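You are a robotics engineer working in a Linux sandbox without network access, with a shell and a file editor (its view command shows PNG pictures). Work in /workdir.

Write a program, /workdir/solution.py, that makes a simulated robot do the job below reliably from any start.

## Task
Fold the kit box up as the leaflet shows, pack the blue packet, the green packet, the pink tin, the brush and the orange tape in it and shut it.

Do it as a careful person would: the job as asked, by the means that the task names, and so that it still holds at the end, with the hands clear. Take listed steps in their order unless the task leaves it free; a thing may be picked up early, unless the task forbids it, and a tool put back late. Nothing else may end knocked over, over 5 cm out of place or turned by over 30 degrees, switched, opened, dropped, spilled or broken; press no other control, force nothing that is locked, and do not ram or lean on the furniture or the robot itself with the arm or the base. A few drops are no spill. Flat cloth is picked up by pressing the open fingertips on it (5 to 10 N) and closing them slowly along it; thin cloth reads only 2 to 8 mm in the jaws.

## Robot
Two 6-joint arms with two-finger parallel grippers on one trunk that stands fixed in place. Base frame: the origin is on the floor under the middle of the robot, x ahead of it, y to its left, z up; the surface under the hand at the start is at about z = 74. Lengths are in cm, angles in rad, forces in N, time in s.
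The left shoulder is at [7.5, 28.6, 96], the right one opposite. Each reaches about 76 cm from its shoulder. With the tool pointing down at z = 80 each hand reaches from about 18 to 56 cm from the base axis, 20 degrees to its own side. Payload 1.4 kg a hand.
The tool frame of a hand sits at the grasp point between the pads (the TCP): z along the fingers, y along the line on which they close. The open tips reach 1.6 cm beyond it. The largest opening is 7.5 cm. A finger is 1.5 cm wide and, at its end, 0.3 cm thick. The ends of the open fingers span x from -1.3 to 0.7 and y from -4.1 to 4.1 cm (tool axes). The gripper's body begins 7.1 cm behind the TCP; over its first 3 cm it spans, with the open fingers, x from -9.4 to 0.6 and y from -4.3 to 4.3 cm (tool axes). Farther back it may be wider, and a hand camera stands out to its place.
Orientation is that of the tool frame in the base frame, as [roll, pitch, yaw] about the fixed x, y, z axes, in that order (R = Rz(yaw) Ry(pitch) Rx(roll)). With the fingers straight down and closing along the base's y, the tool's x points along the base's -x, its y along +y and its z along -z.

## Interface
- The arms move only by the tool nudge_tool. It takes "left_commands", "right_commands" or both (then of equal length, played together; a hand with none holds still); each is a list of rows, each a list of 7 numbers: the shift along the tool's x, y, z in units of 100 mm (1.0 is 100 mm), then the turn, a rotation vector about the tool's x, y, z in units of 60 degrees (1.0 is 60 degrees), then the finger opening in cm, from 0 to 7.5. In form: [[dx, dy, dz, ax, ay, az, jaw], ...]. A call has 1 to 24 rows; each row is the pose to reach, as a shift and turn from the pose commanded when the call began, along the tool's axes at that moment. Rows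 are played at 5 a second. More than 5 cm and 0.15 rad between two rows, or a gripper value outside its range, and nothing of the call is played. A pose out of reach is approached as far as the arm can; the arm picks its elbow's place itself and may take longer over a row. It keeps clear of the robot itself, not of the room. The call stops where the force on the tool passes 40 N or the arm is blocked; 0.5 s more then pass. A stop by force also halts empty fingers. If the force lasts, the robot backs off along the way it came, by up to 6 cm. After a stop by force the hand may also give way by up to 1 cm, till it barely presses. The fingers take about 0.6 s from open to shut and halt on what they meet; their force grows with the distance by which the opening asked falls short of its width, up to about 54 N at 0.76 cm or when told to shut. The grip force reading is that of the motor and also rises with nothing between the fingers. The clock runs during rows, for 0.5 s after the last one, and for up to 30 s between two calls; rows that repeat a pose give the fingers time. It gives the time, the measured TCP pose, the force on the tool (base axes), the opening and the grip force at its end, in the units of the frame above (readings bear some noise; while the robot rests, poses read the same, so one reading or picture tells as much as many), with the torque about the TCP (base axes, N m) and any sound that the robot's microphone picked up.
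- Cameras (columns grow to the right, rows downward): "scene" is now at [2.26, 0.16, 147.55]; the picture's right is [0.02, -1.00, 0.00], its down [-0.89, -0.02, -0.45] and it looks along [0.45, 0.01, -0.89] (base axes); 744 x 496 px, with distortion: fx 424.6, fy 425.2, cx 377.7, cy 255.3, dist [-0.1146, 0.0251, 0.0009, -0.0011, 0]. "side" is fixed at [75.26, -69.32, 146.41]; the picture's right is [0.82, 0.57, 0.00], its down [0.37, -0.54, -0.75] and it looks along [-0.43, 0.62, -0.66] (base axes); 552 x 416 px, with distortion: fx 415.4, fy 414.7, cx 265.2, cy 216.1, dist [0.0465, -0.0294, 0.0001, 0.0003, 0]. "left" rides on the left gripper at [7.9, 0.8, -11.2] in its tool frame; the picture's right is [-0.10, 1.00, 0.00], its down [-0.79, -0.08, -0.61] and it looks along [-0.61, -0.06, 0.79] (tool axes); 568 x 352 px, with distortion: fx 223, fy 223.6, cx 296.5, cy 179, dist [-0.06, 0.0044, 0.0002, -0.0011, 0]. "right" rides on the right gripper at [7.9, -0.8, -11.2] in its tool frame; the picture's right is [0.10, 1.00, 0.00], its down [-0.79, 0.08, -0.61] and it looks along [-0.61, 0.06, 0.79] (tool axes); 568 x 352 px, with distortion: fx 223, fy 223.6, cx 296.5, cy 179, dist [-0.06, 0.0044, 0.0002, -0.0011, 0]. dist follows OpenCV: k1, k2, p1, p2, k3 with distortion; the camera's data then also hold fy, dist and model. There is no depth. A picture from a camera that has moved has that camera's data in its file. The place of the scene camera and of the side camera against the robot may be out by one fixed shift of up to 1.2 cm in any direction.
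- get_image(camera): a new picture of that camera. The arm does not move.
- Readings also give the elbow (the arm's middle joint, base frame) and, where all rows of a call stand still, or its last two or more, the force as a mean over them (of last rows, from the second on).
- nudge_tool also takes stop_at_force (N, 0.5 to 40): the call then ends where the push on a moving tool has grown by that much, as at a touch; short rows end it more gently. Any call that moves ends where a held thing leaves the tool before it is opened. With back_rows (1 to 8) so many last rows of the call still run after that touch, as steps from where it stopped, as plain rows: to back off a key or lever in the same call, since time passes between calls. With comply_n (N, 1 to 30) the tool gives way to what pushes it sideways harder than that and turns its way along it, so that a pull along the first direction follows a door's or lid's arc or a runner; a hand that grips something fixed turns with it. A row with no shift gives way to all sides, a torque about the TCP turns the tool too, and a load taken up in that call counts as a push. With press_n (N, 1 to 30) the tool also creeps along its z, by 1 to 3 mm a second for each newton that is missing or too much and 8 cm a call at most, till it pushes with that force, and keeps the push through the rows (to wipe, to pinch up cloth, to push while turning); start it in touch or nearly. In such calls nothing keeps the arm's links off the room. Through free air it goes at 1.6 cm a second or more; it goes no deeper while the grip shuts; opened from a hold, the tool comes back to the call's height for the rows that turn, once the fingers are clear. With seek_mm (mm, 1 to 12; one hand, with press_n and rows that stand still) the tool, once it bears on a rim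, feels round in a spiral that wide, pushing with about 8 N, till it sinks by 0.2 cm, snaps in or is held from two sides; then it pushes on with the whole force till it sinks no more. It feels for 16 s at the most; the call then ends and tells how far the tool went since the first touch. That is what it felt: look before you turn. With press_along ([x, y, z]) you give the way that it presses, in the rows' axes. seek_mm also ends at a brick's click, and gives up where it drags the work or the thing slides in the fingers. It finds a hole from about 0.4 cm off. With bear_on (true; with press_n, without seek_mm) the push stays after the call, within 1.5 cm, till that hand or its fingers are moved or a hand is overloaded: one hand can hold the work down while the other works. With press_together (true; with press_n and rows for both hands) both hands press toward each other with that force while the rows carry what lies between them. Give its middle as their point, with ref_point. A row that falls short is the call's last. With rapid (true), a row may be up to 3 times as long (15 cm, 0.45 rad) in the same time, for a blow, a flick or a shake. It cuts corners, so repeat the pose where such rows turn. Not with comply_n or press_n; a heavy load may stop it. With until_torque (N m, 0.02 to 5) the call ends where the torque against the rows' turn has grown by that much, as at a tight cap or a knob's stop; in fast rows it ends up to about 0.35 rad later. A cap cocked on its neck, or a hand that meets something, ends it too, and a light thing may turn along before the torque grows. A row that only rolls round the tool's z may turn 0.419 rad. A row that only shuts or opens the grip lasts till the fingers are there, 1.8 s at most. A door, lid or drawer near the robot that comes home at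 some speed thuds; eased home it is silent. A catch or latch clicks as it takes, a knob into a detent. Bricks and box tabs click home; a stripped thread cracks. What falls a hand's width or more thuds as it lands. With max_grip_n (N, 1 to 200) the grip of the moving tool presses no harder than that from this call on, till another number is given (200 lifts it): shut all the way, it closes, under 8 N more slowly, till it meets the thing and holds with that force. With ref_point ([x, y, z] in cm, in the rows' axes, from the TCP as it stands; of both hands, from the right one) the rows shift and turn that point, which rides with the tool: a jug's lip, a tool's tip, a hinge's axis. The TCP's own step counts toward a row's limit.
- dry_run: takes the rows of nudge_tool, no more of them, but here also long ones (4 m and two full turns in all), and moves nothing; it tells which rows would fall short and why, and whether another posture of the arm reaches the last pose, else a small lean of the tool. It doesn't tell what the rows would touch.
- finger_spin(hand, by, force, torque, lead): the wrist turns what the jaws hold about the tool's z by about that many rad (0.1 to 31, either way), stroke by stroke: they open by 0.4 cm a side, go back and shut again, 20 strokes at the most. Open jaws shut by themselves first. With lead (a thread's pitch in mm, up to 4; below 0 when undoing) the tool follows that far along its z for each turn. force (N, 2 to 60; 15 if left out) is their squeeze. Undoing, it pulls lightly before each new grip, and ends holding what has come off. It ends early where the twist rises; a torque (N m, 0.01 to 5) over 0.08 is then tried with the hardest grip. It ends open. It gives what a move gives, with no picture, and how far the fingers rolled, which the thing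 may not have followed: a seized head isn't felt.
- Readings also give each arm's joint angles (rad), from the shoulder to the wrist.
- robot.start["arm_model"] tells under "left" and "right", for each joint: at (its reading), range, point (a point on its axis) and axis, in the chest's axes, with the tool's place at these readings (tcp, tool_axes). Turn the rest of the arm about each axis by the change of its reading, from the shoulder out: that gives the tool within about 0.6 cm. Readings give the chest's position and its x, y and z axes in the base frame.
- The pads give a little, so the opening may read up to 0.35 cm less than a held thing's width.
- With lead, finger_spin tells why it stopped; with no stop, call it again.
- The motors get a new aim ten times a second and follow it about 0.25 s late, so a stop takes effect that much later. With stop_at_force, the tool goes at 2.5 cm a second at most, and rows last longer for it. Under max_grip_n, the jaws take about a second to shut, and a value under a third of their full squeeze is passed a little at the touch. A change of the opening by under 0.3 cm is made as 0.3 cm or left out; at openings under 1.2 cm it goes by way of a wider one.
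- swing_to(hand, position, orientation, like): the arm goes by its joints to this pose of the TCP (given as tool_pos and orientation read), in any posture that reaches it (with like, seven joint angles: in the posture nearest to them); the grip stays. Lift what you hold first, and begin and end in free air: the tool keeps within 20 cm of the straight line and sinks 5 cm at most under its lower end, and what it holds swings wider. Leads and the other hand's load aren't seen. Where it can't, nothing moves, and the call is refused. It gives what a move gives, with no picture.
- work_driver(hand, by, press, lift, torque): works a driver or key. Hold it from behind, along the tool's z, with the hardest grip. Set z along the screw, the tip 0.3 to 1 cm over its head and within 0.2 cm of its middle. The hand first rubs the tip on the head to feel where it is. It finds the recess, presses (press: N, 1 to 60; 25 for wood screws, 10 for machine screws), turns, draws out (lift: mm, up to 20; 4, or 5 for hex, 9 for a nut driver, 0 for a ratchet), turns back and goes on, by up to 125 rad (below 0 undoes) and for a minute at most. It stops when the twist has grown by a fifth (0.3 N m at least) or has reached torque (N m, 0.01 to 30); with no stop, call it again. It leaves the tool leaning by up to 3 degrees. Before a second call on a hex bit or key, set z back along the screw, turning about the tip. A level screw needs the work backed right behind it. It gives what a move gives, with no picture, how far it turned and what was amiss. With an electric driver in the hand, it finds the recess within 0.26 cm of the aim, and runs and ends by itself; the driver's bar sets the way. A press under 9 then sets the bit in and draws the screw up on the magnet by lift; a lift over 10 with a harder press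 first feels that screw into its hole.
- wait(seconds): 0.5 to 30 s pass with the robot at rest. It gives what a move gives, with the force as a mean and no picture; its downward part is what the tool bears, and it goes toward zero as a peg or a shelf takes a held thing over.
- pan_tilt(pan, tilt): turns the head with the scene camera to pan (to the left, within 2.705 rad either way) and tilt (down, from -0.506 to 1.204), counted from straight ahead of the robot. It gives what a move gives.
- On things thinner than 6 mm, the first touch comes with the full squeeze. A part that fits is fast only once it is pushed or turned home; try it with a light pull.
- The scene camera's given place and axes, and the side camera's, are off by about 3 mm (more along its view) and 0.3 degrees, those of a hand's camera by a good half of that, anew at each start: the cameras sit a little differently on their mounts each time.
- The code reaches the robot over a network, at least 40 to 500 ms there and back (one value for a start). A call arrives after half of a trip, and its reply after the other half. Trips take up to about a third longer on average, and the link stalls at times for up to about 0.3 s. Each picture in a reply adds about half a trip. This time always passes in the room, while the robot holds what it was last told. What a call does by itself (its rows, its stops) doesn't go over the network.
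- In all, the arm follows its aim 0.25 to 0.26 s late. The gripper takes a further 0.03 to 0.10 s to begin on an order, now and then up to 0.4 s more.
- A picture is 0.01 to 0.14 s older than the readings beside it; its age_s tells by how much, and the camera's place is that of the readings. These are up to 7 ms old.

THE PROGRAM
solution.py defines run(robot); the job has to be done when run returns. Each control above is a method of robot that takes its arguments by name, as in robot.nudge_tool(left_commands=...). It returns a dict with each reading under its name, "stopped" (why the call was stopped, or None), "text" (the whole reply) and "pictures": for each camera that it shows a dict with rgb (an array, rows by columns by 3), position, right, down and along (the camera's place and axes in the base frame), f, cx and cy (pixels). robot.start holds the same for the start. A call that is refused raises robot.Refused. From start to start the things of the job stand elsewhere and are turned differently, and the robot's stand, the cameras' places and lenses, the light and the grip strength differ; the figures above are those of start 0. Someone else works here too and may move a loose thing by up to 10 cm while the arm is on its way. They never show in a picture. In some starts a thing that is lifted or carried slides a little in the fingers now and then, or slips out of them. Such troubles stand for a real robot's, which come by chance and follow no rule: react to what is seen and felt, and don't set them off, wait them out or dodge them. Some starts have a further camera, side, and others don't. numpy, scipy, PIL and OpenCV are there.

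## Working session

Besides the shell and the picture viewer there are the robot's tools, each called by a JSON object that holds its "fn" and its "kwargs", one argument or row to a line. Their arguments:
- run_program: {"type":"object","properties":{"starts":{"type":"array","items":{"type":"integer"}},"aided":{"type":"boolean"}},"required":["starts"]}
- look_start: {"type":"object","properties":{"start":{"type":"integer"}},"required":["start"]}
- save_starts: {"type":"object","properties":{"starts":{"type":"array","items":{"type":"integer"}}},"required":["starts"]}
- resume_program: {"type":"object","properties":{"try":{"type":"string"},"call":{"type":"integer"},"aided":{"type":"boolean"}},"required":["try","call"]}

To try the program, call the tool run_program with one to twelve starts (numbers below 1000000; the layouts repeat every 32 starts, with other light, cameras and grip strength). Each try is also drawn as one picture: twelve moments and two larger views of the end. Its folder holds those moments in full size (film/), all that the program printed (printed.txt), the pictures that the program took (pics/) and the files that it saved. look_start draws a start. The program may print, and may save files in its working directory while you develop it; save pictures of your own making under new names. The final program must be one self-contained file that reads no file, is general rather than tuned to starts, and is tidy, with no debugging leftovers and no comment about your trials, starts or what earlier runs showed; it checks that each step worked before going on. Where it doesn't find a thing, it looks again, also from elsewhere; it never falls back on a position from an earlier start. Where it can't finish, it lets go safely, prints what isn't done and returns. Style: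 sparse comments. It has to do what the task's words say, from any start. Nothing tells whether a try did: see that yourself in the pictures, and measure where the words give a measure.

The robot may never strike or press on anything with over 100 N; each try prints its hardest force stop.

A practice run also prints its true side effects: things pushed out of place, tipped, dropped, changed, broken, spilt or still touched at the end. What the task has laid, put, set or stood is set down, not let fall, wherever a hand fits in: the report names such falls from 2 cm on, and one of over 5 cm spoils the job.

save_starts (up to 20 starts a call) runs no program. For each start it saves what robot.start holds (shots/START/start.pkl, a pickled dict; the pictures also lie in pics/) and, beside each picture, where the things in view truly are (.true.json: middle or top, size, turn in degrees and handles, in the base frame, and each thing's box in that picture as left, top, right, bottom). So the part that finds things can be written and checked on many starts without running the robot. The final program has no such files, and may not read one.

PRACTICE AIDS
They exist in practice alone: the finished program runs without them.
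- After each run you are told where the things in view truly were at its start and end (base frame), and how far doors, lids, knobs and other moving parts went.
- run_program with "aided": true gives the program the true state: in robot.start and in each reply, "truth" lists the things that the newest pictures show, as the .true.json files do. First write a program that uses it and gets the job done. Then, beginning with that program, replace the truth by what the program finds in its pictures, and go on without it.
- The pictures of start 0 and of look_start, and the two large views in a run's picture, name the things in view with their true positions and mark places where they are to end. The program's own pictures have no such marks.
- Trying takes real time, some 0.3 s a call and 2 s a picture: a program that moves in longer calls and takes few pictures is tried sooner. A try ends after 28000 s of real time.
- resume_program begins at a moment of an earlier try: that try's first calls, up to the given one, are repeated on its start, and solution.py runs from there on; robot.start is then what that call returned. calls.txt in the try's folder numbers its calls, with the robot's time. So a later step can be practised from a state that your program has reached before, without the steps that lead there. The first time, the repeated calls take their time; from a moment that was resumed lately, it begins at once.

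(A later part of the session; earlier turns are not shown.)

```bash
cd /workdir; wc -l src/*.py; cat mk.sh; cat src/h_fold.py
```

```text
    90 src/a_base.py
   134 src/b_reach.py
   129 src/c_arm.py
    94 src/d_box.py
   168 src/d_room.py
   174 src/d_view.py
   240 src/e_rig.py
   205 src/f_eyes.py
   311 src/g_strokes.py
   363 src/h_fold.py
   163 src/i_pack.py
   104 src/j_shut.py
   120 src/x_aid.py
    39 src/x_eyes.py
    19 src/x_main.py
  2353 total
#!/bin/bash
cd /workdir/src; cat a_base.py b_reach.py c_arm.py d_box.py d_view.py d_room.py e_rig.py f_eyes.py g_strokes.py h_fold.py i_pack.py j_shut.py x_aid.py ${1:-x_main.py} > ../solution.py; cd ..; python3 -c "import solution"

# ---------------------------------------------------------------- folding

SIDES, WINGS, EARS = ['side+', 'side-'], ['wing+', 'wing-'], ['back ear+', 'back ear-', 'front ear+', 'front ear-']


class Folder(Eyes):
    """Folds the blank up into an open box."""

    def plan(self, stroke, skip=(), others=None, hands=HANDS, paired=False):
        return self.choose(stroke.moved(*placement(self.box.pose)), self.obstacles(skip), others, hands, paired and others is not None)

    def approach(self, make, skip=(), plan=None, others=None, hands=HANDS):
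        """Go to a stroke's first waypoint and look from there; gives its waypoints as the box then lies."""
        for attempt in range(3):
            plan = plan or self.plan(make(), skip, others, hands)
            if plan.margin < -.6:
                raise Cramped('no posture for the stroke')
            self.begin(plan)
            before = self.box.rims(), self.box.pose.copy()
            self.look(plan.hand)
            if norm(self.box.world(self.box.rims()) - self.box.world(*before)).max() < 1.5:
                return plan, self.again(plan, make())
            plan = None
        raise Trouble('the box keeps moving')

    def again(self, plan, stroke):
        return stroke.moved(*placement(self.box.pose)).keys(plan.index)

    def ease(self, strokes, poses):
        """For each pose of the box: the margin that the best alternative of the hardest stroke has."""
        R, t = spin(EZ, poses[:, 2])[:, None, None], np.c_[poses[:, :2], np.full(len(poses), TABLE)][:, None, None]
        worst = np.full(len(poses), 9.)
        for s in strokes:
            tip, tool, force, best = turned(R, s.tip) + t, R @ s.R, turned(R, s.force), np.full(len(poses), -9.)
            jaw = np.broadcast_to(s.jaw, tip.shape[:-1])
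            for side in {1, -1} - {-np.sign(s.end[0] * np.cos(self.box.pose[2]))}:
                q, spare, forearm = posture(side, tip, tool)
                *aim, twist = strained(tip, tool, force)
                margin = np.minimum.reduce([spare - 1, posture(side, *aim)[1] - 1, (.24 - twist) * 40]).min(2)
                margin = np.minimum(margin, np.minimum(2 * floor_gap(tip, tool, jaw).min(2) + 1, (1.3 - abs(np.diff(q, axis=2)).max((2, 3))) * 6))
                margin = np.minimum(margin, self.room.footing(tip, tool, jaw, force))
                k = margin > -3
                balls = covering(tip[k], tool[k], jaw[k], forearm[k])
                margin[k] = np.minimum(margin[k], np.minimum(2 * plate_gap(balls) - .8, self.room.gap(balls)).min(1, initial=9))
                best = np.maximum(best, margin.max(1))
            worst = np.minimum(worst, best)
        return worst

    def contents(self):
        return [name for name, pose in self.room.items.items() if (abs(self.box.local(pose * vec(1, 1, 0))[:2]) < (10, 9)).all()]

    def handles(self):
        return [n for n in ('side+', 'side-', 'front') if self.box.angle[n] > 55 and (n != 'front' or self.clicked)]

    def suit(self, *strokes):
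        """Slide the box to where the strokes can be played, unless they can where it is."""
        for attempt in range(3):
            cramped, self.cramped = self.cramped, False
            here = -9. if cramped else self.ease(strokes, self.box.pose[None])[0]
            if here > .6 - .3 * attempt:
                return
            steps = np.array(grid(np.arange(-12, 13, 2), np.arange(-9, 10, 3), np.arange(-24, 25, 8) * DEG if self.handles() else [0])).T
            poses, rims, contents = self.box.pose + steps, self.box.rims(), self.contents()
            poise, room = np.array([(self.room.poise(points, pose, contents), self.room.fit(points, contents))
                                    for pose in poses for points in [self.box.world(rims, pose)]]).T
            way = norm(steps * vec(1, 1, 20))
            allowed = (poise >= 0) & (room >= min(0., room[way.argmin()])) | (way == 0)
            keep, room = np.argsort(way + 1e3 * ~allowed)[:min(260, allowed.sum())], np.minimum(room, poise + 1)
            ease = self.ease(strokes, poses[keep])
            astray = np.hypot(poses[keep, 1] + 2 * np.cos(poses[keep, 2]), 20 * wrap(poses[keep, 2], np.pi))
            cost = np.exp(1.5 - ease) + way[keep] / 16 + astray / 20 + .5 * np.exp(-room[keep])
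            i = (cost * np.where(way[keep] < 3, 1 + 99 * cramped, 1 + cramped * self.random.random(len(keep)))).argmin()
            if ease[i] < here + .3:
                return
            self.release()
            self.slide(poses[keep[i]])

    def slide(self, goal):
        start, (R1, t1) = self.box.pose.copy(), placement(goal)

        def stroke():
            R0, t0 = placement(self.box.pose)
            if self.handles():
                tip, R, rock = (np.concatenate(a) for a in zip(*[handle_keys(self.box, n) for n in self.handles()]))
                jaw, shut, cost, press, drag = 4., 0., abs(rock) / 30, 0 * EZ, 0 * EZ
            else:
                tools = leanings(20, 20, 8)
                u, v, j = grid((-4, 0, 4), (2, 7), range(len(tools)))
                tip, R = np.c_[u, v, 0 * u + CARD], tools[j.astype(int)]
                jaw = shut = 6.
                cost, press = 30 * abs(R[:, 2, 1]) + abs(u) / 4 + abs(v - 7) / 5, -6 * EZ
                drag = 3.3 * R0.T @ unit(t1 - t0 + 1e-6)
            end, Q = (tip @ R1.T + t1 - t0) @ R0, R0.T @ R1 @ R
            return Stroke([key(tip + 6 * EZ, R, jaw), key(tip, R, jaw), key(tip, R, shut, press + drag), key(end, Q, shut, press + drag),
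                           key(end, Q, shut, press), key(end, Q, jaw), key(end + 6 * EZ, Q, jaw)], cost)

        plan, keys = self.approach(stroke, skip=['side+', 'side-', 'front ear+', 'front ear-'] + family('front') if self.handles() else NAMES)
        self.move(plan.arm, keys[:2])
        if self.handles() and self.grip(plan.arm, 0, 14, hold=4) < .08:
            raise Trouble('missed the wall')
        self.move(plan.arm, keys[2:3], step=1.5)
        bias = self.settle(plan.arm, keys[3], np.zeros(3), vec(3, 3, 0))
        self.move(plan.arm, [key(keys[4][0] + bias / 3, *keys[4][1:])] + keys[5:], step=1.5)
        old, riding = Box(self.box.pose), {name: self.room.items.pop(name) for name in self.contents()}
        self.box.pose = np.array(goal)
        self.look(plan.hand, 4)
        for name, pose in riding.items():
            self.room.items.setdefault(name, vec(*self.box.world(old.local(pose * vec(1, 1, 0)))[:2], pose[2] + self.box.pose[2] - old.pose[2]))
        self.log('slide', plan, start, goal)

    def pinch(self, name):
        self.release()
        plan, keys = self.approach(lambda: pinch_stroke(self.box, name), family(name))
        arm, out, before = plan.arm, placement(self.box.pose)[0] @ PANELS[name].out, free_edge(self.box, name)[1]
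        self.move(arm, keys[:2])
        self.move(arm, keys[2:6], step=1., max_grip_n=21)
        self.grip(arm, keys[6][2], 21, hold=3)
        held = arm.width, arm.squeeze
        self.move(arm, keys[6:], step=.4)
        end = arm.width, arm.squeeze
        (tip, R), jaw = arm.planned(), min(7.5, arm.width + 2.2)
        self.grip(arm, min(7.5, arm.width + .8), hold=1)
        self.move(arm, [key(tip + .3 * out, R, arm.jaw, -3 * EZ), key(tip + .9 * out + .5 * EZ, R, jaw)])
        self.move(arm, [key(tip + 2.5 * EZ + out, R, 7.5), key(keys[0][0] + EZ, keys[0][1], 7.5)])
        bent = 'top' if name == 'inner' else name
        self.expect(name, self.box.angle[name] + 1, 4)
        self.expect(bent, self.box.angle[bent] + 11, 9)
        self.look(plan.hand)
        self.log('pinch', plan, name, plan.stroke.top, vec(*held, *end))
        if free_edge(self.box, name)[1] < before + 4:
            self.failures.append(plan)

    def capture(self, arm, keys):
        self.move(arm, keys[:2], step=1.5)
        rise = self.touch(arm, *keys[2][:3]) if keys[2][3].any() else 0.
        self.move(arm, [key(tip + rise * EZ, *rest) for tip, *rest in keys[3:5]], step=.5)
        self.log('rise', None, rise, arm.pose()[0] - arm.planned()[0], arm.felt())
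        self.grip(arm, 0)
        self.move(arm, keys[5:6], step=1.)
        if arm.width < .08:
            raise Trouble('the panel is not between the fingers')

    def roll(self, name, plan):
        plan, keys = self.approach(lambda: roll_stroke(self.box, name), family(name), plan)
        self.capture(plan.arm, keys)
        self.move(plan.arm, keys[6:9], step=1.5)
        held = plan.arm.width
        self.move(plan.arm, keys[9:])
        self.expect(name, max(self.box.angle[name], sprung(plan.stroke.top[0])))
        self.look(plan.hand)
        self.log('roll', plan, name, plan.stroke.top, held)

    def flatten(self, name):
        self.suit(flatten_stroke(self.box, name, True))
        plan, keys = self.held(lambda: flatten_stroke(self.box, name), family(name), 16, PANELS[name].crease * EY)
        self.move(plan.arm, keys[:2])
        self.move(plan.arm, keys[2:9], step=1.)
        self.move(plan.arm, keys[9:])
        for each in family(name):
            self.expect(each, *((89, 5) if each == name else (-20, 20)))
        self.look(plan.hand)
        self.log('flatten', plan, name)

    def recover(self):
        for attempt in range(3):
            for arm in sorted(self.arms.values(), key=lambda arm: arm.jaw + arm.width, reverse=True):
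                self.withdraw(arm)
            try:
                return self.review()
            except (Trouble, self.robot.Refused) as trouble:
                print(f'standing back: {trouble}')

    def persist(self, what, done, step, tries, names=()):
        """Repeat a step until it shows as done."""
        self.failures, patience = [], 3
        for attempt in range(tries):
            if done():
                return
            if len(self.failures) >= patience:
                self.cramped, patience = True, patience + 3
            self.cramped |= self.room.poise(self.box.world(self.box.rims()), self.box.pose, self.contents()) < -1.5
            try:
                step()
            except (Trouble, self.robot.Refused) as trouble:
                print(f'{what}: {trouble}')
                self.failures += [self.last] * bool(self.last)
                self.doubt.update(dict.fromkeys(names, 20.))
                self.recover()
                self.cramped = isinstance(trouble, Cramped)
                self.log('review', None)
        if not done():
            raise Trouble(what + ' is not done')

    def fold(self, name, enough=56):
        def step():
            self.suit(*folding_strokes(self.box, name))
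            plan = self.plan(roll_stroke(self.box, name), family(name)) if self.box.angle[name] > 6 else None
            if plan and plan.margin > -.3 and (plan.stroke.risk[0] < 3 or self.box.angle[name] > 30):
                self.roll(name, plan)
            else:
                self.pinch(name)
        self.persist('folding the ' + name, lambda: self.box.angle[name] > enough, step, 20, [name])

    def partners(self, make, skip, hold, around=(), paired=False):
        """The plans for a stroke and for holding the box with the other hand meanwhile."""
        pairs = []
        for hand in HANDS:
            work = self.plan(make(), skip, hands=[hand])
            if work.margin > -.6:
                pairs.append((work, self.plan(hold(), around, work.balls(), [OTHER[hand]], paired)))
                if pairs[-1][1].margin < 1:
                    work = self.plan(make(), skip, pairs[-1][1].balls(), [hand], paired)
                    pairs.append((work, self.plan(hold(), around, work.balls(), [OTHER[hand]], paired)))
        pairs = [p for p in pairs if min(p[0].margin, p[1].margin) > -.6]
        if not pairs:
            raise Cramped('no postures for both hands')
        return min(pairs, key=lambda p: p[0].score + p[1].score)

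    def bring(self, plan, make):
        """Like approach, but the other hand stays where it is."""
        if plan.margin < -.6:
            raise Cramped('no posture for the stroke')
        self.last = plan
        self.travel(plan.arm, plan.keys[0])
        self.look(plan.hand)
        return plan, self.again(plan, make())

    def held(self, make, skip, press, near):
        """Press the box down with one hand and bring the other to the start of a stroke."""
        def hold():
            return hold_stroke(self.box, press, near)
        work, holder = self.partners(make, skip, hold)
        if holder.arm.force[2] > 1 - press or arm_gap(work.balls(), holder.arm.balls()).min() < 3:
            self.release()
            holder, keys = self.approach(hold, (), holder, work.balls(), [holder.hand])
            self.move(holder.arm, keys)
        return self.bring(work, make)

    def release(self):
        for arm in self.arms.values():
            if arm.force[2] < -1 and arm.jaw == 0 and arm.planned()[0][2] < TABLE + 4:
                tip, R = arm.planned()
                if arm.width > .08:
                    self.move(arm, [key(tip, R)])
                    self.grip(arm, 3.)
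                self.move(arm, [key(tip, R, arm.jaw), key(vec(*tip[:2], TABLE + 7.5), R, arm.jaw)])

    def fold_ear(self, name, enough=79):
        def step():
            if self.cramped or self.ease([ear_stroke(self.box, name, True)], self.box.pose[None])[0] < 0:
                self.suit(ear_stroke(self.box, name, True))
            plan, keys = self.held(lambda: ear_stroke(self.box, name), family(PANELS[name].parent), 9, -1.2 * PANELS[name].crease[1] * EY)
            self.move(plan.arm, keys[:2])
            if self.grip(plan.arm, 0) < .08:
                raise Trouble('missed the ear')
            self.move(plan.arm, keys[2:7])
            held = plan.arm.width
            self.move(plan.arm, keys[7:])
            self.expect(name, max(self.box.angle[name], sprung(plan.stroke.top[0])))
            self.look(plan.hand)
            self.log('ear', plan, name, plan.stroke.top, held)
        self.persist('folding the ' + name, lambda: self.box.angle[name] > enough, step, 6, [name])

    def raise_front(self):
        plan, keys = self.held(lambda: raise_stroke(self.box), family('front'), 18, 8 * EY)
        self.capture(plan.arm, keys)
        self.move(plan.arm, keys[6:11], step=1., hold=15)
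        self.move(plan.arm, keys[11:14], step=1.5)
        self.move(plan.arm, keys[14:])
        for name, angle, doubt in (('front', 46, 5), ('top', 43, 4), ('inner', 13, 5)):
            self.expect(name, angle, doubt)
        self.look(plan.hand)
        self.log('raise', plan)

    def tuck(self):
        plan, keys = self.held(lambda: tuck_stroke(self.box), family('front') + EARS[2:], 16, 8 * EY)
        arm = plan.arm
        self.move(arm, keys[:2])
        self.move(arm, keys[2:8], step=1.5, hold=2, may_slip=3)
        self.move(arm, keys[8:13], step=1., hold=6, may_slip=3, max_grip_n=200)
        self.log('tuck', plan, self.box.local(arm.pose()[0]), arm.width, arm.squeeze)
        self.seat(arm, keys[12][1], *keys[13][:2])
        self.move(arm, [key(*arm.pose(), arm.jaw)], may_slip=4)
        self.grip(arm, 2.7 if self.clicked else 7.5, may_slip=4)
        self.move(arm, [key(keys[14][0] + (0 if self.clicked else 2) * EZ, keys[14][1], arm.jaw)])
        for name, latched, loose in (('front', 90, 50), ('top', 88, 42), ('inner', 92, 55)):
            self.expect(name, *((latched, 3) if self.clicked else (loose, 15)))
        self.look(plan.hand)
        self.log('tucked', plan, self.clicked)

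    def seat(self, arm, upright, foot, heeled):
        """Rock the squeezed wall till its tabs slide over the floor; then bear on it with the gripper's body and work the jaws."""
        u, heel, tip = placement(self.box.pose)[0][:, 0], heeled @ vec(-8.5, 0, -8), arm.pose()[0]
        for rocking in range(7):
            if 1 < arm.width < 4 and not self.clicked:
                self.move(arm, [key(tip, upright, 0, up * EZ, moment * u) for moment, up in ((110, 3), (-90, -5), (0, 0))], step=.5, may_slip=4)
                self.log('rock', None, arm.width)
        if self.clicked or not .5 < arm.width < 1.3:
            return
        self.grip(arm, 1.4, may_slip=4)
        tip = vec(*arm.pose()[0][:2], foot[2] + 1)
        self.move(arm, [key(tip, upright, 1.4), key(tip, heeled, 1.4)], step=1., may_slip=4)
        for force, jaw in [(3, 1.4), (4, 0), (24, 0)] + [(27, 1.3), (24, .5)] * 3 + [(27, 1.5), (8, 0), (25, 0), (28, 1.2)] * 2:
            clicked, tip = self.clicked, vec(*arm.pose()[0][:2], foot[2])
            self.move(arm, [key(tip, heeled, jaw, -force * EZ, .8 * force * cross(EZ, heel))], step=1., hold=4, may_slip=4)
            self.log('stroke', None, force, jaw, arm.width, self.box.local(arm.pose()[0]), np.arcsin(arm.pose()[1][2, 0]) / DEG, self.robot.reply[arm.name + '_contact_force'][2])
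            if self.clicked and (clicked or jaw > 1):
                return

    def fold_front(self):
        def step():
            self.suit(tuck_stroke(self.box), *[raise_stroke(self.box, True)] * int(self.box.angle['front'] < 30))
            if self.box.angle['front'] > 30:
                return self.tuck()
            if free_edge(self.box, 'inner')[1] < 10:
                return self.pinch('inner')
            self.raise_front()
        self.persist('rolling the front wall over', lambda: self.clicked, step, 14, family('front'))
        for name in family('front') + SIDES + EARS[2:]:
            self.expect(name, 90., FIXED)
        self.release()

    def crease(self, name):
        """Stand a panel up and press its crease, so that it stays upright."""
        def step():
            self.fold(name)
            self.flatten(name)
            self.pressed.add(name)
        self.persist('creasing the ' + name, lambda: name in self.pressed and self.box.angle[name] > 82, step, 4, family(name))

    def fold_up(self):
        def easiest(names):
            return sorted(names, key=lambda name: -self.ease(folding_strokes(self.box, name), self.box.pose[None])[0])

        def sides():
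            for name in easiest(SIDES):
                self.fold(name)

        def flat():
            for name in SIDES:
                self.crease(name)

        def ears():
            def step():
                self.suit(pinch_stroke(self.box, 'inner', True))
                self.pinch('inner')
            self.persist('lifting the inner wall', lambda: free_edge(self.box, 'inner')[1] > 12, step, 9)
            self.suit(*[ear_stroke(self.box, name, True) for name in EARS])
            for name in EARS:
                self.fold_ear(name)

        def flaps():
            for name in easiest(WINGS):
                self.fold(name)
            self.fold('flap', 48)

        def wings():
            for name in WINGS:
                self.crease(name)
            self.release()

        return [('sides', sides), ('flat', flat), ('ears', ears), ('front', self.fold_front), ('flaps', flaps), ('wings', wings)]
```

```bash
cd /workdir; cat src/g_strokes.py; cat /tmp/q2.py
```

```text
# ---------------------------------------------------------------- strokes, in the box frame

CREASE = 35.                                             # N cm that a long crease resists with
SPAN = {'side': 7., 'wing': 3.5, 'flap': 5., 'inne': 2.4}


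def free_edge(box, name):
    """The middle of a panel's free edge, and the panel's slope against the table in degrees."""
    panel, (R, t) = PANELS[name], panel_frames(box.angle)[name]
    out = R @ panel.out
    return R @ (panel.crease + panel.length * panel.out) + t, wrap(np.arctan2(out[2], out @ panel.out) / DEG - 130, 360) + 130


def heading(slope):
    return along(np.cos(slope * DEG), EY) + along(np.sin(slope * DEG), EZ)


def rolled(panel, roll, rock, flip):
    """The tool with its pads along a crease: rolled about it from upright, and rocked in the pads' plane."""
    return spin(panel.axis, roll * DEG) @ spin(panel.out, rock * DEG) @ frame(-EZ, along(flip, panel.axis))


def stations(name, coarse):
    span = SPAN[name[:4]]
    return np.linspace(-span, span, 3 if coarse else 5), (1, -1), np.arange(-36, 37, 12 if coarse else 6)


def pinch_stroke(box, name, coarse=False):
    """One fingertip presses down and slides into the crease, so the other clamps the edge and takes it up as the hand rolls."""
    panel, (edge, slope) = PANELS[name], free_edge(box, name)
    t, flip, rock, top = grid(*stations(name, coarse), [32] if coarse else (26, 32, 37, 42))
    span = (panel.length + .7 * (name == 'inner')) * np.cos(slope * DEG)
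    crease = vec(*edge[:2], CARD) - span * panel.out + along(t, panel.axis)

    def at(roll, jaw, behind, press=0., moment=0., pull=0., lift=0.):
        R, press, wide = rolled(panel, roll, rock, flip), along(press + 0 * t, EZ), max(jaw, span + .3)
        corner = turned(R, along(.65 * np.clip(-8 * R[:, 2, 0], -1, 1), EX) + along(flip * (wide / 2 + .1), EY))
        return key(crease - behind * panel.out - corner + lift * EZ, R, jaw, -press - along(pull, panel.out), moment * panel.axis - cross(corner, press + along(np.minimum(pull, 0), panel.out)))

    jaw, snug = min(7.5, span + (1.8 if name == 'inner' else 1.5)), span + .45
    keys = [at(-3, jaw, jaw - span - .7, lift=lift) for lift in (6, 1, 0)]
    keys += [at(-3, jaw, jaw - span - .7, 12, -1.3 * jaw), at(-3, snug, .3, 12, -1.3 * span), at(-3, snug, .3, 28, -3 * span, 3)]
    ask, half = span - (1.3 if slope < 7 or name == 'inner' else 2.2), 7 + top / 2
    for roll, press, moment, pull in ((2, 28, 10, 4), (7, 28, 25, 3), (14, 27, 40, 0),
                                      (half, 30 - .2 * half, 40, -.18 * half), (top, 30 - .2 * top, 45, -.18 * top)):
        keys.append(at(roll, ask, .3, press, moment, pull))
    return Stroke(keys, abs(t) / 100 + abs(rock) / 25 + (42 - top) / 14, top=top)


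def capture_keys(box, name, t, flip, rock, lean):
    """Waypoints that bring a raised panel between the pads; and how deep it then lies."""
    panel, (edge, slope) = PANELS[name], free_edge(box, name)
    R, tilt = rolled(panel, -lean, rock, flip), spin(panel.axis, -lean * DEG)
    corner = .65 * abs(np.sin(rock * DEG))
    low = float(edge[2] < 2.4)
    depth = np.minimum(3., (edge[2] - .9 * (1 - low) - .3 * np.sin(lean * DEG)) / np.cos(lean * DEG) - corner)
    skew_angle = np.clip(90 - lean - slope, -20, 65)
    jaw = np.minimum(7.5, (depth + corner) * np.tan(abs(skew_angle) * DEG) + 2.4)
    outer = edge + along(t, panel.axis) - along(depth, tilt @ EZ)

    def at(opening, gap, back=0., up=0., down=0.):
        return key(outer + gap * panel.out - along(opening / 2, tilt @ panel.out) + along(back, tilt @ EZ) + up * EZ, R, opening, -down * EZ)

    keys = [at(jaw, 1.1, depth + 2.5), at(jaw, 1.1, .8 * low, .7 * low), at(jaw, 1.1, down=3 * low)]
    return keys + [at(jaw, -.2, up=.35 * low), at(jaw - 1.8, -.2, up=.15 * low)], depth, skew_angle


def capture_cost(depth, skew_angle, rock):
    return np.exp((skew_angle - 46) / 6) + np.exp((1.1 - depth) * 2.5) + abs(rock) / 60


def roll_stroke(box, name, coarse=False):
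    """Take a panel by its faces and roll it far over, so that it springs back to about upright."""
    panel, slope = PANELS[name], free_edge(box, name)[1]
    leans = np.minimum(coarse[:1] if coarse else (0, 8, 16, 24, 32, 40), max(0., 88 - slope))
    t, flip, rock, lean, top = grid(*stations(name, coarse), leans, (28,) if name == 'flap' else coarse[1:] if coarse else (30, 40, 48, 55, 61))
    keys, depth, skew_angle = capture_keys(box, name, t, flip, rock, lean)

    def at(roll, lift, load=1., jaw=0., back=0.):
        out = spin(panel.axis, roll * DEG) @ EZ
        offset = along(panel.length - depth + back, out) + lift * EZ
        force = -3 * load * EZ
        return key(panel.crease + along(t, panel.axis) + offset, rolled(panel, roll, rock, flip), jaw, force,
                   load * CREASE * panel.axis - cross(offset, force))

    keys += [at(-lean, .6, .8), at(top / 3 - lean / 2, .6), at(top * .7, .4), at(top, 0), at(top / 2, .2, .5),
             at(0 * top, .2, 0), at(0 * top, .2, 0, 3.), at(0 * top, 0, 0, 3., depth + 1.5)]
    risk = capture_cost(depth, skew_angle, rock)
    return Stroke(keys, risk + (top.max() - top) / 4, risk=risk, top=top + 90)


def flatten_stroke(box, name, coarse=False):
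    """The back of the shut fingers bears on an upright panel's edge and lays it flat onto its parent."""
    panel, start = PANELS[name], box.angle[name]
    t, flip, rock = grid(*stations(name, coarse))

    def at(angle, down, inward, gap=0., lift=0.):
        Q = rotv(panel.axis * angle * DEG)
        if angle < 110:
            tip = Q @ (panel.length * panel.out - CARD / 2 * EZ) + .6 * panel.out - .9 * EZ
        else:
            tip = Q @ ((panel.length - .9) * panel.out - CARD / 2 * EZ) + .3 * panel.out
        tip = panel.crease + tip + along(t, panel.axis) + along(lift + .5 * abs(np.sin(rock * DEG)), EZ) + gap * panel.out
        return key(tip, rolled(panel, 0, rock, flip), 0., -down * EZ - inward * panel.out)

    most = 20 if 'side' in name else 13
    keys = [at(start, 0, 0, 1, 5), at(start, 0, 0, 1), at(start, 0, 0), at(95, .3, 1.2), at(115, 1.2, 2.5), at(135, 4, 3.5),
            at(147, .65 * most, 4), at(160, most, 3), at(175, most, 2), at(150, 5, 1.5), at(115, 1, 1), at(88, 0, 0), at(88, 0, 0, .5, 5)]
    return Stroke(keys[::2] if coarse else keys, cost=abs(t) / 100 + abs(rock) / 30)


def folding_strokes(box, name):
    """Coarse versions of what it takes to stand a panel up."""
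    def at(angle):
        later = Box(box.pose)
        later.angle = {**box.angle, name: max(angle, box.angle[name])}
        return later
    first = [pinch_stroke(box, name, True), roll_stroke(at(24), name, (20, 30))] if box.angle[name] < 45 else []
    return first + [roll_stroke(at(50), name, (16, 36))]


def ear_stroke(box, name, coarse=False):
    """Take an ear of an upright side from above and turn it in."""
    panel, start = PANELS[name], box.angle[name]
    outward = np.sign(panel.crease[0]) * EX
    reach, flip, rock, end = grid((3.9, 4.5), (1, -1), (-14, -7, 0, 7, 14), [162 if start > -10 else 100] if coarse else (65, 100, 130, 150, 162, 170))

    def at(angle, side=88., jaw=0., lift=0.):
        R, t = panel_frames({**box.angle, panel.parent: side})[panel.parent]
        Q = R @ spin(panel.axis, (angle + 0 * reach) * DEG)
        tip = R @ panel.crease + t + turned(Q, along(reach, panel.out)) + (lift + .5) * EZ
        return key(tip, Q @ spin(EZ, rock * DEG) @ frame(-outward, along(flip, panel.out)), jaw)

    side = (box.angle[panel.parent] + 88) / 2
    keys = [at(start, side, 4., 5.), at(start, side, 4.)] + [at(start + (end - start) * k / 4) for k in range(5)]
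    rest = np.maximum(sprung(end), start)
    keys += [at((end + rest) / 2), at(rest, 94), at(rest, 92, 2.5), at(rest, 92, 2.5, 5.)]
    return Stroke(keys, abs(rock) / 30 + (170 - end) / 8 + 4.5 - reach, panel.out[1], top=end)


def hold_stroke(box, press, near):
    """Press the shut fingers on a panel that lies flat."""
    frames = panel_frames(box.angle)
    spots = [(u, v, CARD) for name, vs in (('front', [-12]), ('base', [-5, 0, 3, 5.5]), ('back', [11.7]), ('lid', [17, 22]))
             for v in vs for u in (-5, 0, 5) if frames[name][0][2, 2] > .995]
    spots, R = np.array(spots), leanings(30, 15, 12)
    i, j = (a.astype(int) for a in grid(range(len(spots)), range(len(R))))
    tip, R = spots[i], R[j]
    keys = [key(tip + 7 * EZ, R), key(tip + EZ, R), key(tip, R, 0, -press * EZ)]
    return Stroke(keys, cost=norm(tip - near) / 10 + 4 * (1 + R[:, 2, 2]) + (abs(tip[:, 1]) > 9) * press / 8)


def wall_point(front, slope, reach):
    """A point on the inner wall's outer face, given the front wall's and the inner wall's slopes."""
    hinge = PANELS['front'].crease + 5.05 * heading(180 - front) + .7 * heading(180 - (front + slope) / 2)
    return hinge + reach * heading(180 - slope) - CARD / 2 * heading(90 - slope)


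def raise_stroke(box, coarse=False):
    """Roll the inner wall up, pushing it toward the box so that the crease beyond it bends; then stand the front wall up."""
    panel, lying = PANELS['front'], box.angle['front']
    leans = np.minimum((38,) if coarse else (30, 38, 45), 95 - free_edge(box, 'inner')[1])
    t, flip, rock, lean = grid(*stations('inner', coarse), leans)
    keys, depth, skew_angle = capture_keys(box, 'inner', t, flip, rock, lean)

    def at(front, slope, force=0 * EZ, moment=0., jaw=0., reach=5.62 - depth):
        offset = along(reach, heading(180 - slope))
        tip = panel.crease + 5.05 * heading(180 - front) + offset + along(t, panel.axis)
        return key(tip, rolled(panel, slope - 90 + 0 * t, rock, flip), jaw, force, moment * CREASE * panel.axis - cross(offset, force))

    push = vec(0, 8.5, -2.5)
    keys += [at(lying, 90 - lean), at(0, 90 - lean, push, .5)] + [at(0, slope, push, .8) for slope in (90 - lean / 2, 90, 107, 124)]
    keys += [at(30, 124, EY, .8), at(62, 126, 3.5 * EY, .4), at(92, 134, vec(0, 7, -2))]
    keys += [at(55, 105), at(55, 105, jaw=3.), at(55, 105, jaw=3., reach=7.5)]
    risk = capture_cost(depth, skew_angle, rock)
    return Stroke(keys, risk, -1, risk=risk)


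def tuck_stroke(box):
    """One fingertip tips the inner wall over the ears, the other stands the front wall up; only then the first rolls it down, and both squeeze."""
    panel = PANELS['inner']
    flip, rock = grid((1, -1), (0, 7, 14))
    aside, rock = along(3 * flip, panel.axis), -rock * flip

    def at(front, slope, lean, slack, inward=0., down=0., gap=0., lift=0.):
        tip, closing, force = wall_point(front, slope, 4.1), heading(lean), vec(0, inward, -down)
        jaw = min(7.5, (tip[1] + 9.3 + 3.7 * np.cos(front * DEG)) / closing[1] + slack)
        middle = tip - gap * heading(90 - slope) - (jaw / 2 + .15 * (slope < 200)) * closing + lift * EZ
        return key(middle + aside, rolled(panel, -lean, rock, flip), jaw, force, cross(tip - middle, force))

    if box.angle['top'] + box.angle['inner'] < 80:
        rows = [(45, 99, 45, 9), (56, 120, 45, 9, 1), (64, 138, 45, 2.4, 1.5), (70, 148, 46, .2, 2, .5), (80, 153, 45, 0, 3.5, .5)]
    else:
        rows = [(48, 150, 47, 2.5), (52, 154, 47, 1), (60, 157, 47, .2, 1), (70, 159, 47, 0, 2, .5), (80, 159, 45, 0, 3.5, .5)]
    rows += [(89, 157, 39, 0, 5, .5), (89, 180, 30, .3, 2, 5), (89, 212, 22, 1.3, 0, 11), (89, 235, 14, 1, 0, 10), (90, 252, 5, .2, 1, 4)]
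    keys = [at(*rows[0], gap=gap, lift=lift) for gap, lift in ((2.5, 5), (2.5 * (rows[0][1] < 120), 0))] + [at(*row) for row in rows]
    foot, upright, heeled = vec(0, -8.8, 1.4) + aside, rolled(panel, 0 * flip, rock, flip), rolled(panel, 0 * flip, -22 * flip, flip)
    keys += [key(foot, upright), key(foot + .3 * EZ, heeled), key(foot + 7 * EZ, upright, 2.7)]
    return Stroke(keys, abs(rock) / 20, -1)


def handle_keys(box, name, coarse=False):
    """Alternatives for taking an upright wall from above."""
    panel = PANELS[name]
    t, flip, rock = grid(np.linspace(-5, 5, 3), (1, -1), np.arange(-30, 31, 15))
    slope = 90. if name == 'front' else (box.angle[name] + 88) / 2
    out = spin(panel.axis, slope * DEG) @ panel.out
    return panel.crease + along(t, panel.axis) + 2.8 * out - (name == 'front') * .35 * panel.out, rolled(panel, slope - 90, rock, flip), rock


def lid_point(back, slope, reach, inward=0., across=0.):
    """A point so far along the lid from its hinge and so far from its middle plane."""
    return (PANELS['back'].crease + 5.05 * heading(back) + along(reach, heading(slope)) + along(inward, heading(slope + 90))
            + along(across, EX))


def lid_end(box):
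    return lid_point(box.angle['back'], box.angle['back'] + box.angle['lid'], 17.35)


def scoop(lean, turn=0.):
    """The tool leans back from the lid, with the fingers' straight edge toward it."""
    return spin(EX, -lean * DEG) @ spin(EZ, turn * DEG) @ frame(-EZ, -EY)


def lift_stroke(box):
    """Take a wing lightly, so that it can turn between the pads, and lift the lid with it."""
    side, reach, first, last, top = grid((1, -1), (7.5, 9.5), (-15, 0), (0, 10, 20, 30), (66, 76, 86))
    back, slope = box.angle['back'], box.angle['back'] + box.angle['lid']
    tilt = side * (np.where(side > 0, box.angle['wing+'], box.angle['wing-']) - 90)

    def at(share, load=0., jaw=0., away=0.):
        angle = slope + (top - slope) * share
        R = spin(EX, (first + (last - first) * share) * DEG) @ frame(-EZ, EY)
        tip = lid_point(back + .9 * (angle - slope), angle, reach, 2.2, 9.7 * side - 2.2 * np.sin(tilt * DEG))
        return key(tip - away * R[:, :, 2], R, jaw, load * (lid_point(0, angle, .8, 1) - lid_point(0, angle, 0)))

    keys = [at(0, 0, 3., 5), at(0, 0, 3.), at(0)] + [at(k, 2 + 1.5 * k) for k in (.2, .4, .6, .8, 1)]
    keys += [at(.7, 1), at(.4), at(.4, 0, 3.), at(.4, 0, 3., 6)]
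    return Stroke(keys, (86 - top) / 8 + np.exp((top - last - 62) / 4) + abs(first) / 30, 1, top=top)


def push_stroke(box):
    """The shut fingers reach under the lid's end and push it over, till it is two thirds shut."""
    t, first_lean, last_turn, last_lean = grid((-5, 0, 5), (25, 32, 40), (-80, -55, -30, 0, 30, 55, 80), (15, 25, 35))
    first = vec(box.angle['back'], box.angle['lid'])
    upright = vec(118, 0) + max(29, first[1]) * vec(-1, 1)
    depth = np.clip((lid_end(box)[2] - 1.8) / np.cos(first_lean * DEG), 1.5, 3.5)

    def at(back, lid, push=0., down=0., gap=0., lift=0.):
        slope = back + lid
        share = np.clip((slope - 45) / 100, 0, 1)
        lean = first_lean + (last_lean - first_lean) * share
        deep = depth + (5.5 - depth) * min(1., 1.5 * share) + max(0., slope - 118) / 10
        R = scoop(lean, last_turn * share)
        under = lid_point(back, slope, 17.35, -.15, t) + along(deep, R[:, :, 2])
        corner = np.where((slope < 90 - lean)[:, None], under, lid_point(back, slope, 17.35 - deep, -.15, t))
        tip = corner - along(.65 * np.clip(4 * R[:, :, 0] @ heading(slope + 90), -1, 1), R[:, :, 0])
        inward = -heading(slope) * np.clip((115 - slope) / 30, 0, 3) * (push > 0)
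        return key(tip + gap * EY + lift * EZ, R, 0., push * heading(slope + 90) + inward - down * EZ)

    keys = [at(*first, gap=5, lift=6), at(*first, gap=5), at(*first, .1)]
    keys += [at(*(first + (upright - first) * k), 1.5 + k) for k in (.2, .4, .6, .8, 1)] + [at(*upright, 2.4)]
    keys += [at(89, 46, 2.5, .5), at(89, 58, 2.5, 1), at(89, 58, gap=5, lift=4)]
    return Stroke(keys, abs(t) / 20 + abs(last_turn) / 120 + (40 - first_lean) / 15 + (35 - last_lean) / 60, 1)


def clasp_stroke(box):
    """In step with the push: hold the front wall, then lean out of the flap's way, still backing the wall, and leave."""
    t, flip, rock = grid((-5, 0, 5), (1, -1), np.arange(-20, 21, 10))
    R = rolled(PANELS['front'], 0 * t, rock, flip)
    tip = vec(0, -8.8, 2.8) + along(t, EX)
    keys = [key(tip + 6 * EZ, R, 3.), key(tip, R, 3.), key(tip, R)] + [key(tip, R, 0, -12 * EZ, -50 * EX)] * 5
    lean = spin(EX, 30 * DEG)
    tip, R = vec(0, -9.1, 3.3) + along(t, EX) + 1.05 * lean @ EY, lean @ R
    keys += [key(tip, R, 2.1)] * 2 + [key(tip + 4 * lean @ EZ - EY, R, 2.1), key(tip + 5 * EZ - 7 * EY, R, 2.1)]
    return Stroke(keys, abs(t) / 15 + abs(rock) / 20, -1)


def cap_stroke(start, flap):
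    """The open fingers straddle the lid's end: one bends the flap in behind the front wall, the other presses the lid home."""
    t, flip, rock, jaw = grid((-5, 0, 5), (1, -1), np.arange(-24, 25, 8), (4.4, 5.))
    rest, reach, taken = min(flap, 90.), 3.15, max(64., start + 2)

    def astride(touch, end, lean, force, lift):
        middle = touch + along(end * jaw / 2, heading(lean)) + along(.65 * abs(np.sin(rock * DEG)) + lift, EZ)
        return key(middle + along(t, EX), rolled(PANELS['front'], -lean, rock, flip), jaw, force, cross(touch - middle, force))

    def bending(lid, flap, down=2., lift=0.):
        slope, normal = 88 + lid, heading(178 + lid + flap)
        lean = np.arcsin(reach * np.sin(flap * DEG) / jaw) / DEG + slope - 180
        touch = lid_point(88, slope, 17.35) + reach * heading(slope + flap) - CARD / 2 * normal
        return astride(touch, 1, lean, (flap - rest) * .45 / reach * normal - down * EZ, lift)

    def pressing(lid, lean, down, lift=0.):
        return astride(lid_point(88, 88 + lid, 14, -CARD / 2), -1, lean + 0 * t, -down * EZ, lift)

    keys = [bending(start, rest, 0, 5), bending(start, rest, 0, 2), bending(taken, rest)]
    keys += [bending(taken + (70 - taken) * k, rest + (108 - rest) * k, 1.) for k in (1 / 3, 2 / 3, 1)] + [bending(76, 106), bending(81, 101)]
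    keys += [pressing(86, 12, 6), pressing(92, -5, 16), pressing(92, -5, 0), pressing(92, -5, 0, 7)]
    return Stroke(keys, abs(t) / 15 + abs(rock) / 20, -1)


def prop_stroke():
    """The shut fingers stand on the table against the back wall."""
    t, flip, rock, lean = grid((-4, 0, 4), (1, -1), np.arange(-24, 25, 8), (12, 19))
    R = rolled(PANELS['front'], lean, rock, flip)
    tip = along(t, EX) + 9.7 * EY + along(.65 * abs(np.sin(rock * DEG)), EZ)
    keys = [key(tip + vec(0, 4, 9), R), key(tip + vec(0, 2.5, 1), R), key(tip + .7 * EZ, R), key(tip, R, 0, -18 * EZ)]
    return Stroke(keys + [key(tip, R), key(tip + vec(0, 3, 8), R)], abs(t) / 15 + abs(rock) / 20, 1)


class Trial(Dev, Job):
    skip = True
    def seat(self, *a):
        if self.skip:
            arm = a[0]; u = placement(self.box.pose)[0][:, 0]; tip = arm.pose()[0]
            for k in range(3):
                if arm.width > 1: self.move(arm, [key(tip, a[1], 0, up * EZ, moment * u) for moment, up in ((110, 3), (-90, -5), (0, 0))], step=.5, may_slip=4)
            return
        return super().seat(*a)


def run(robot):
    job = at_any(Trial, robot, [('122_start53', 387), ('122_start55', 407), ('122_start40', 359), ('122_start45', 324), ('122_start34', 410)], SIDES)
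    try:
        job.tuck(); job.tuck(); job.tuck(); job.skip = False; job.tuck()
    except Exception:
        import traceback; print(traceback.format_exc()[-500:])
```

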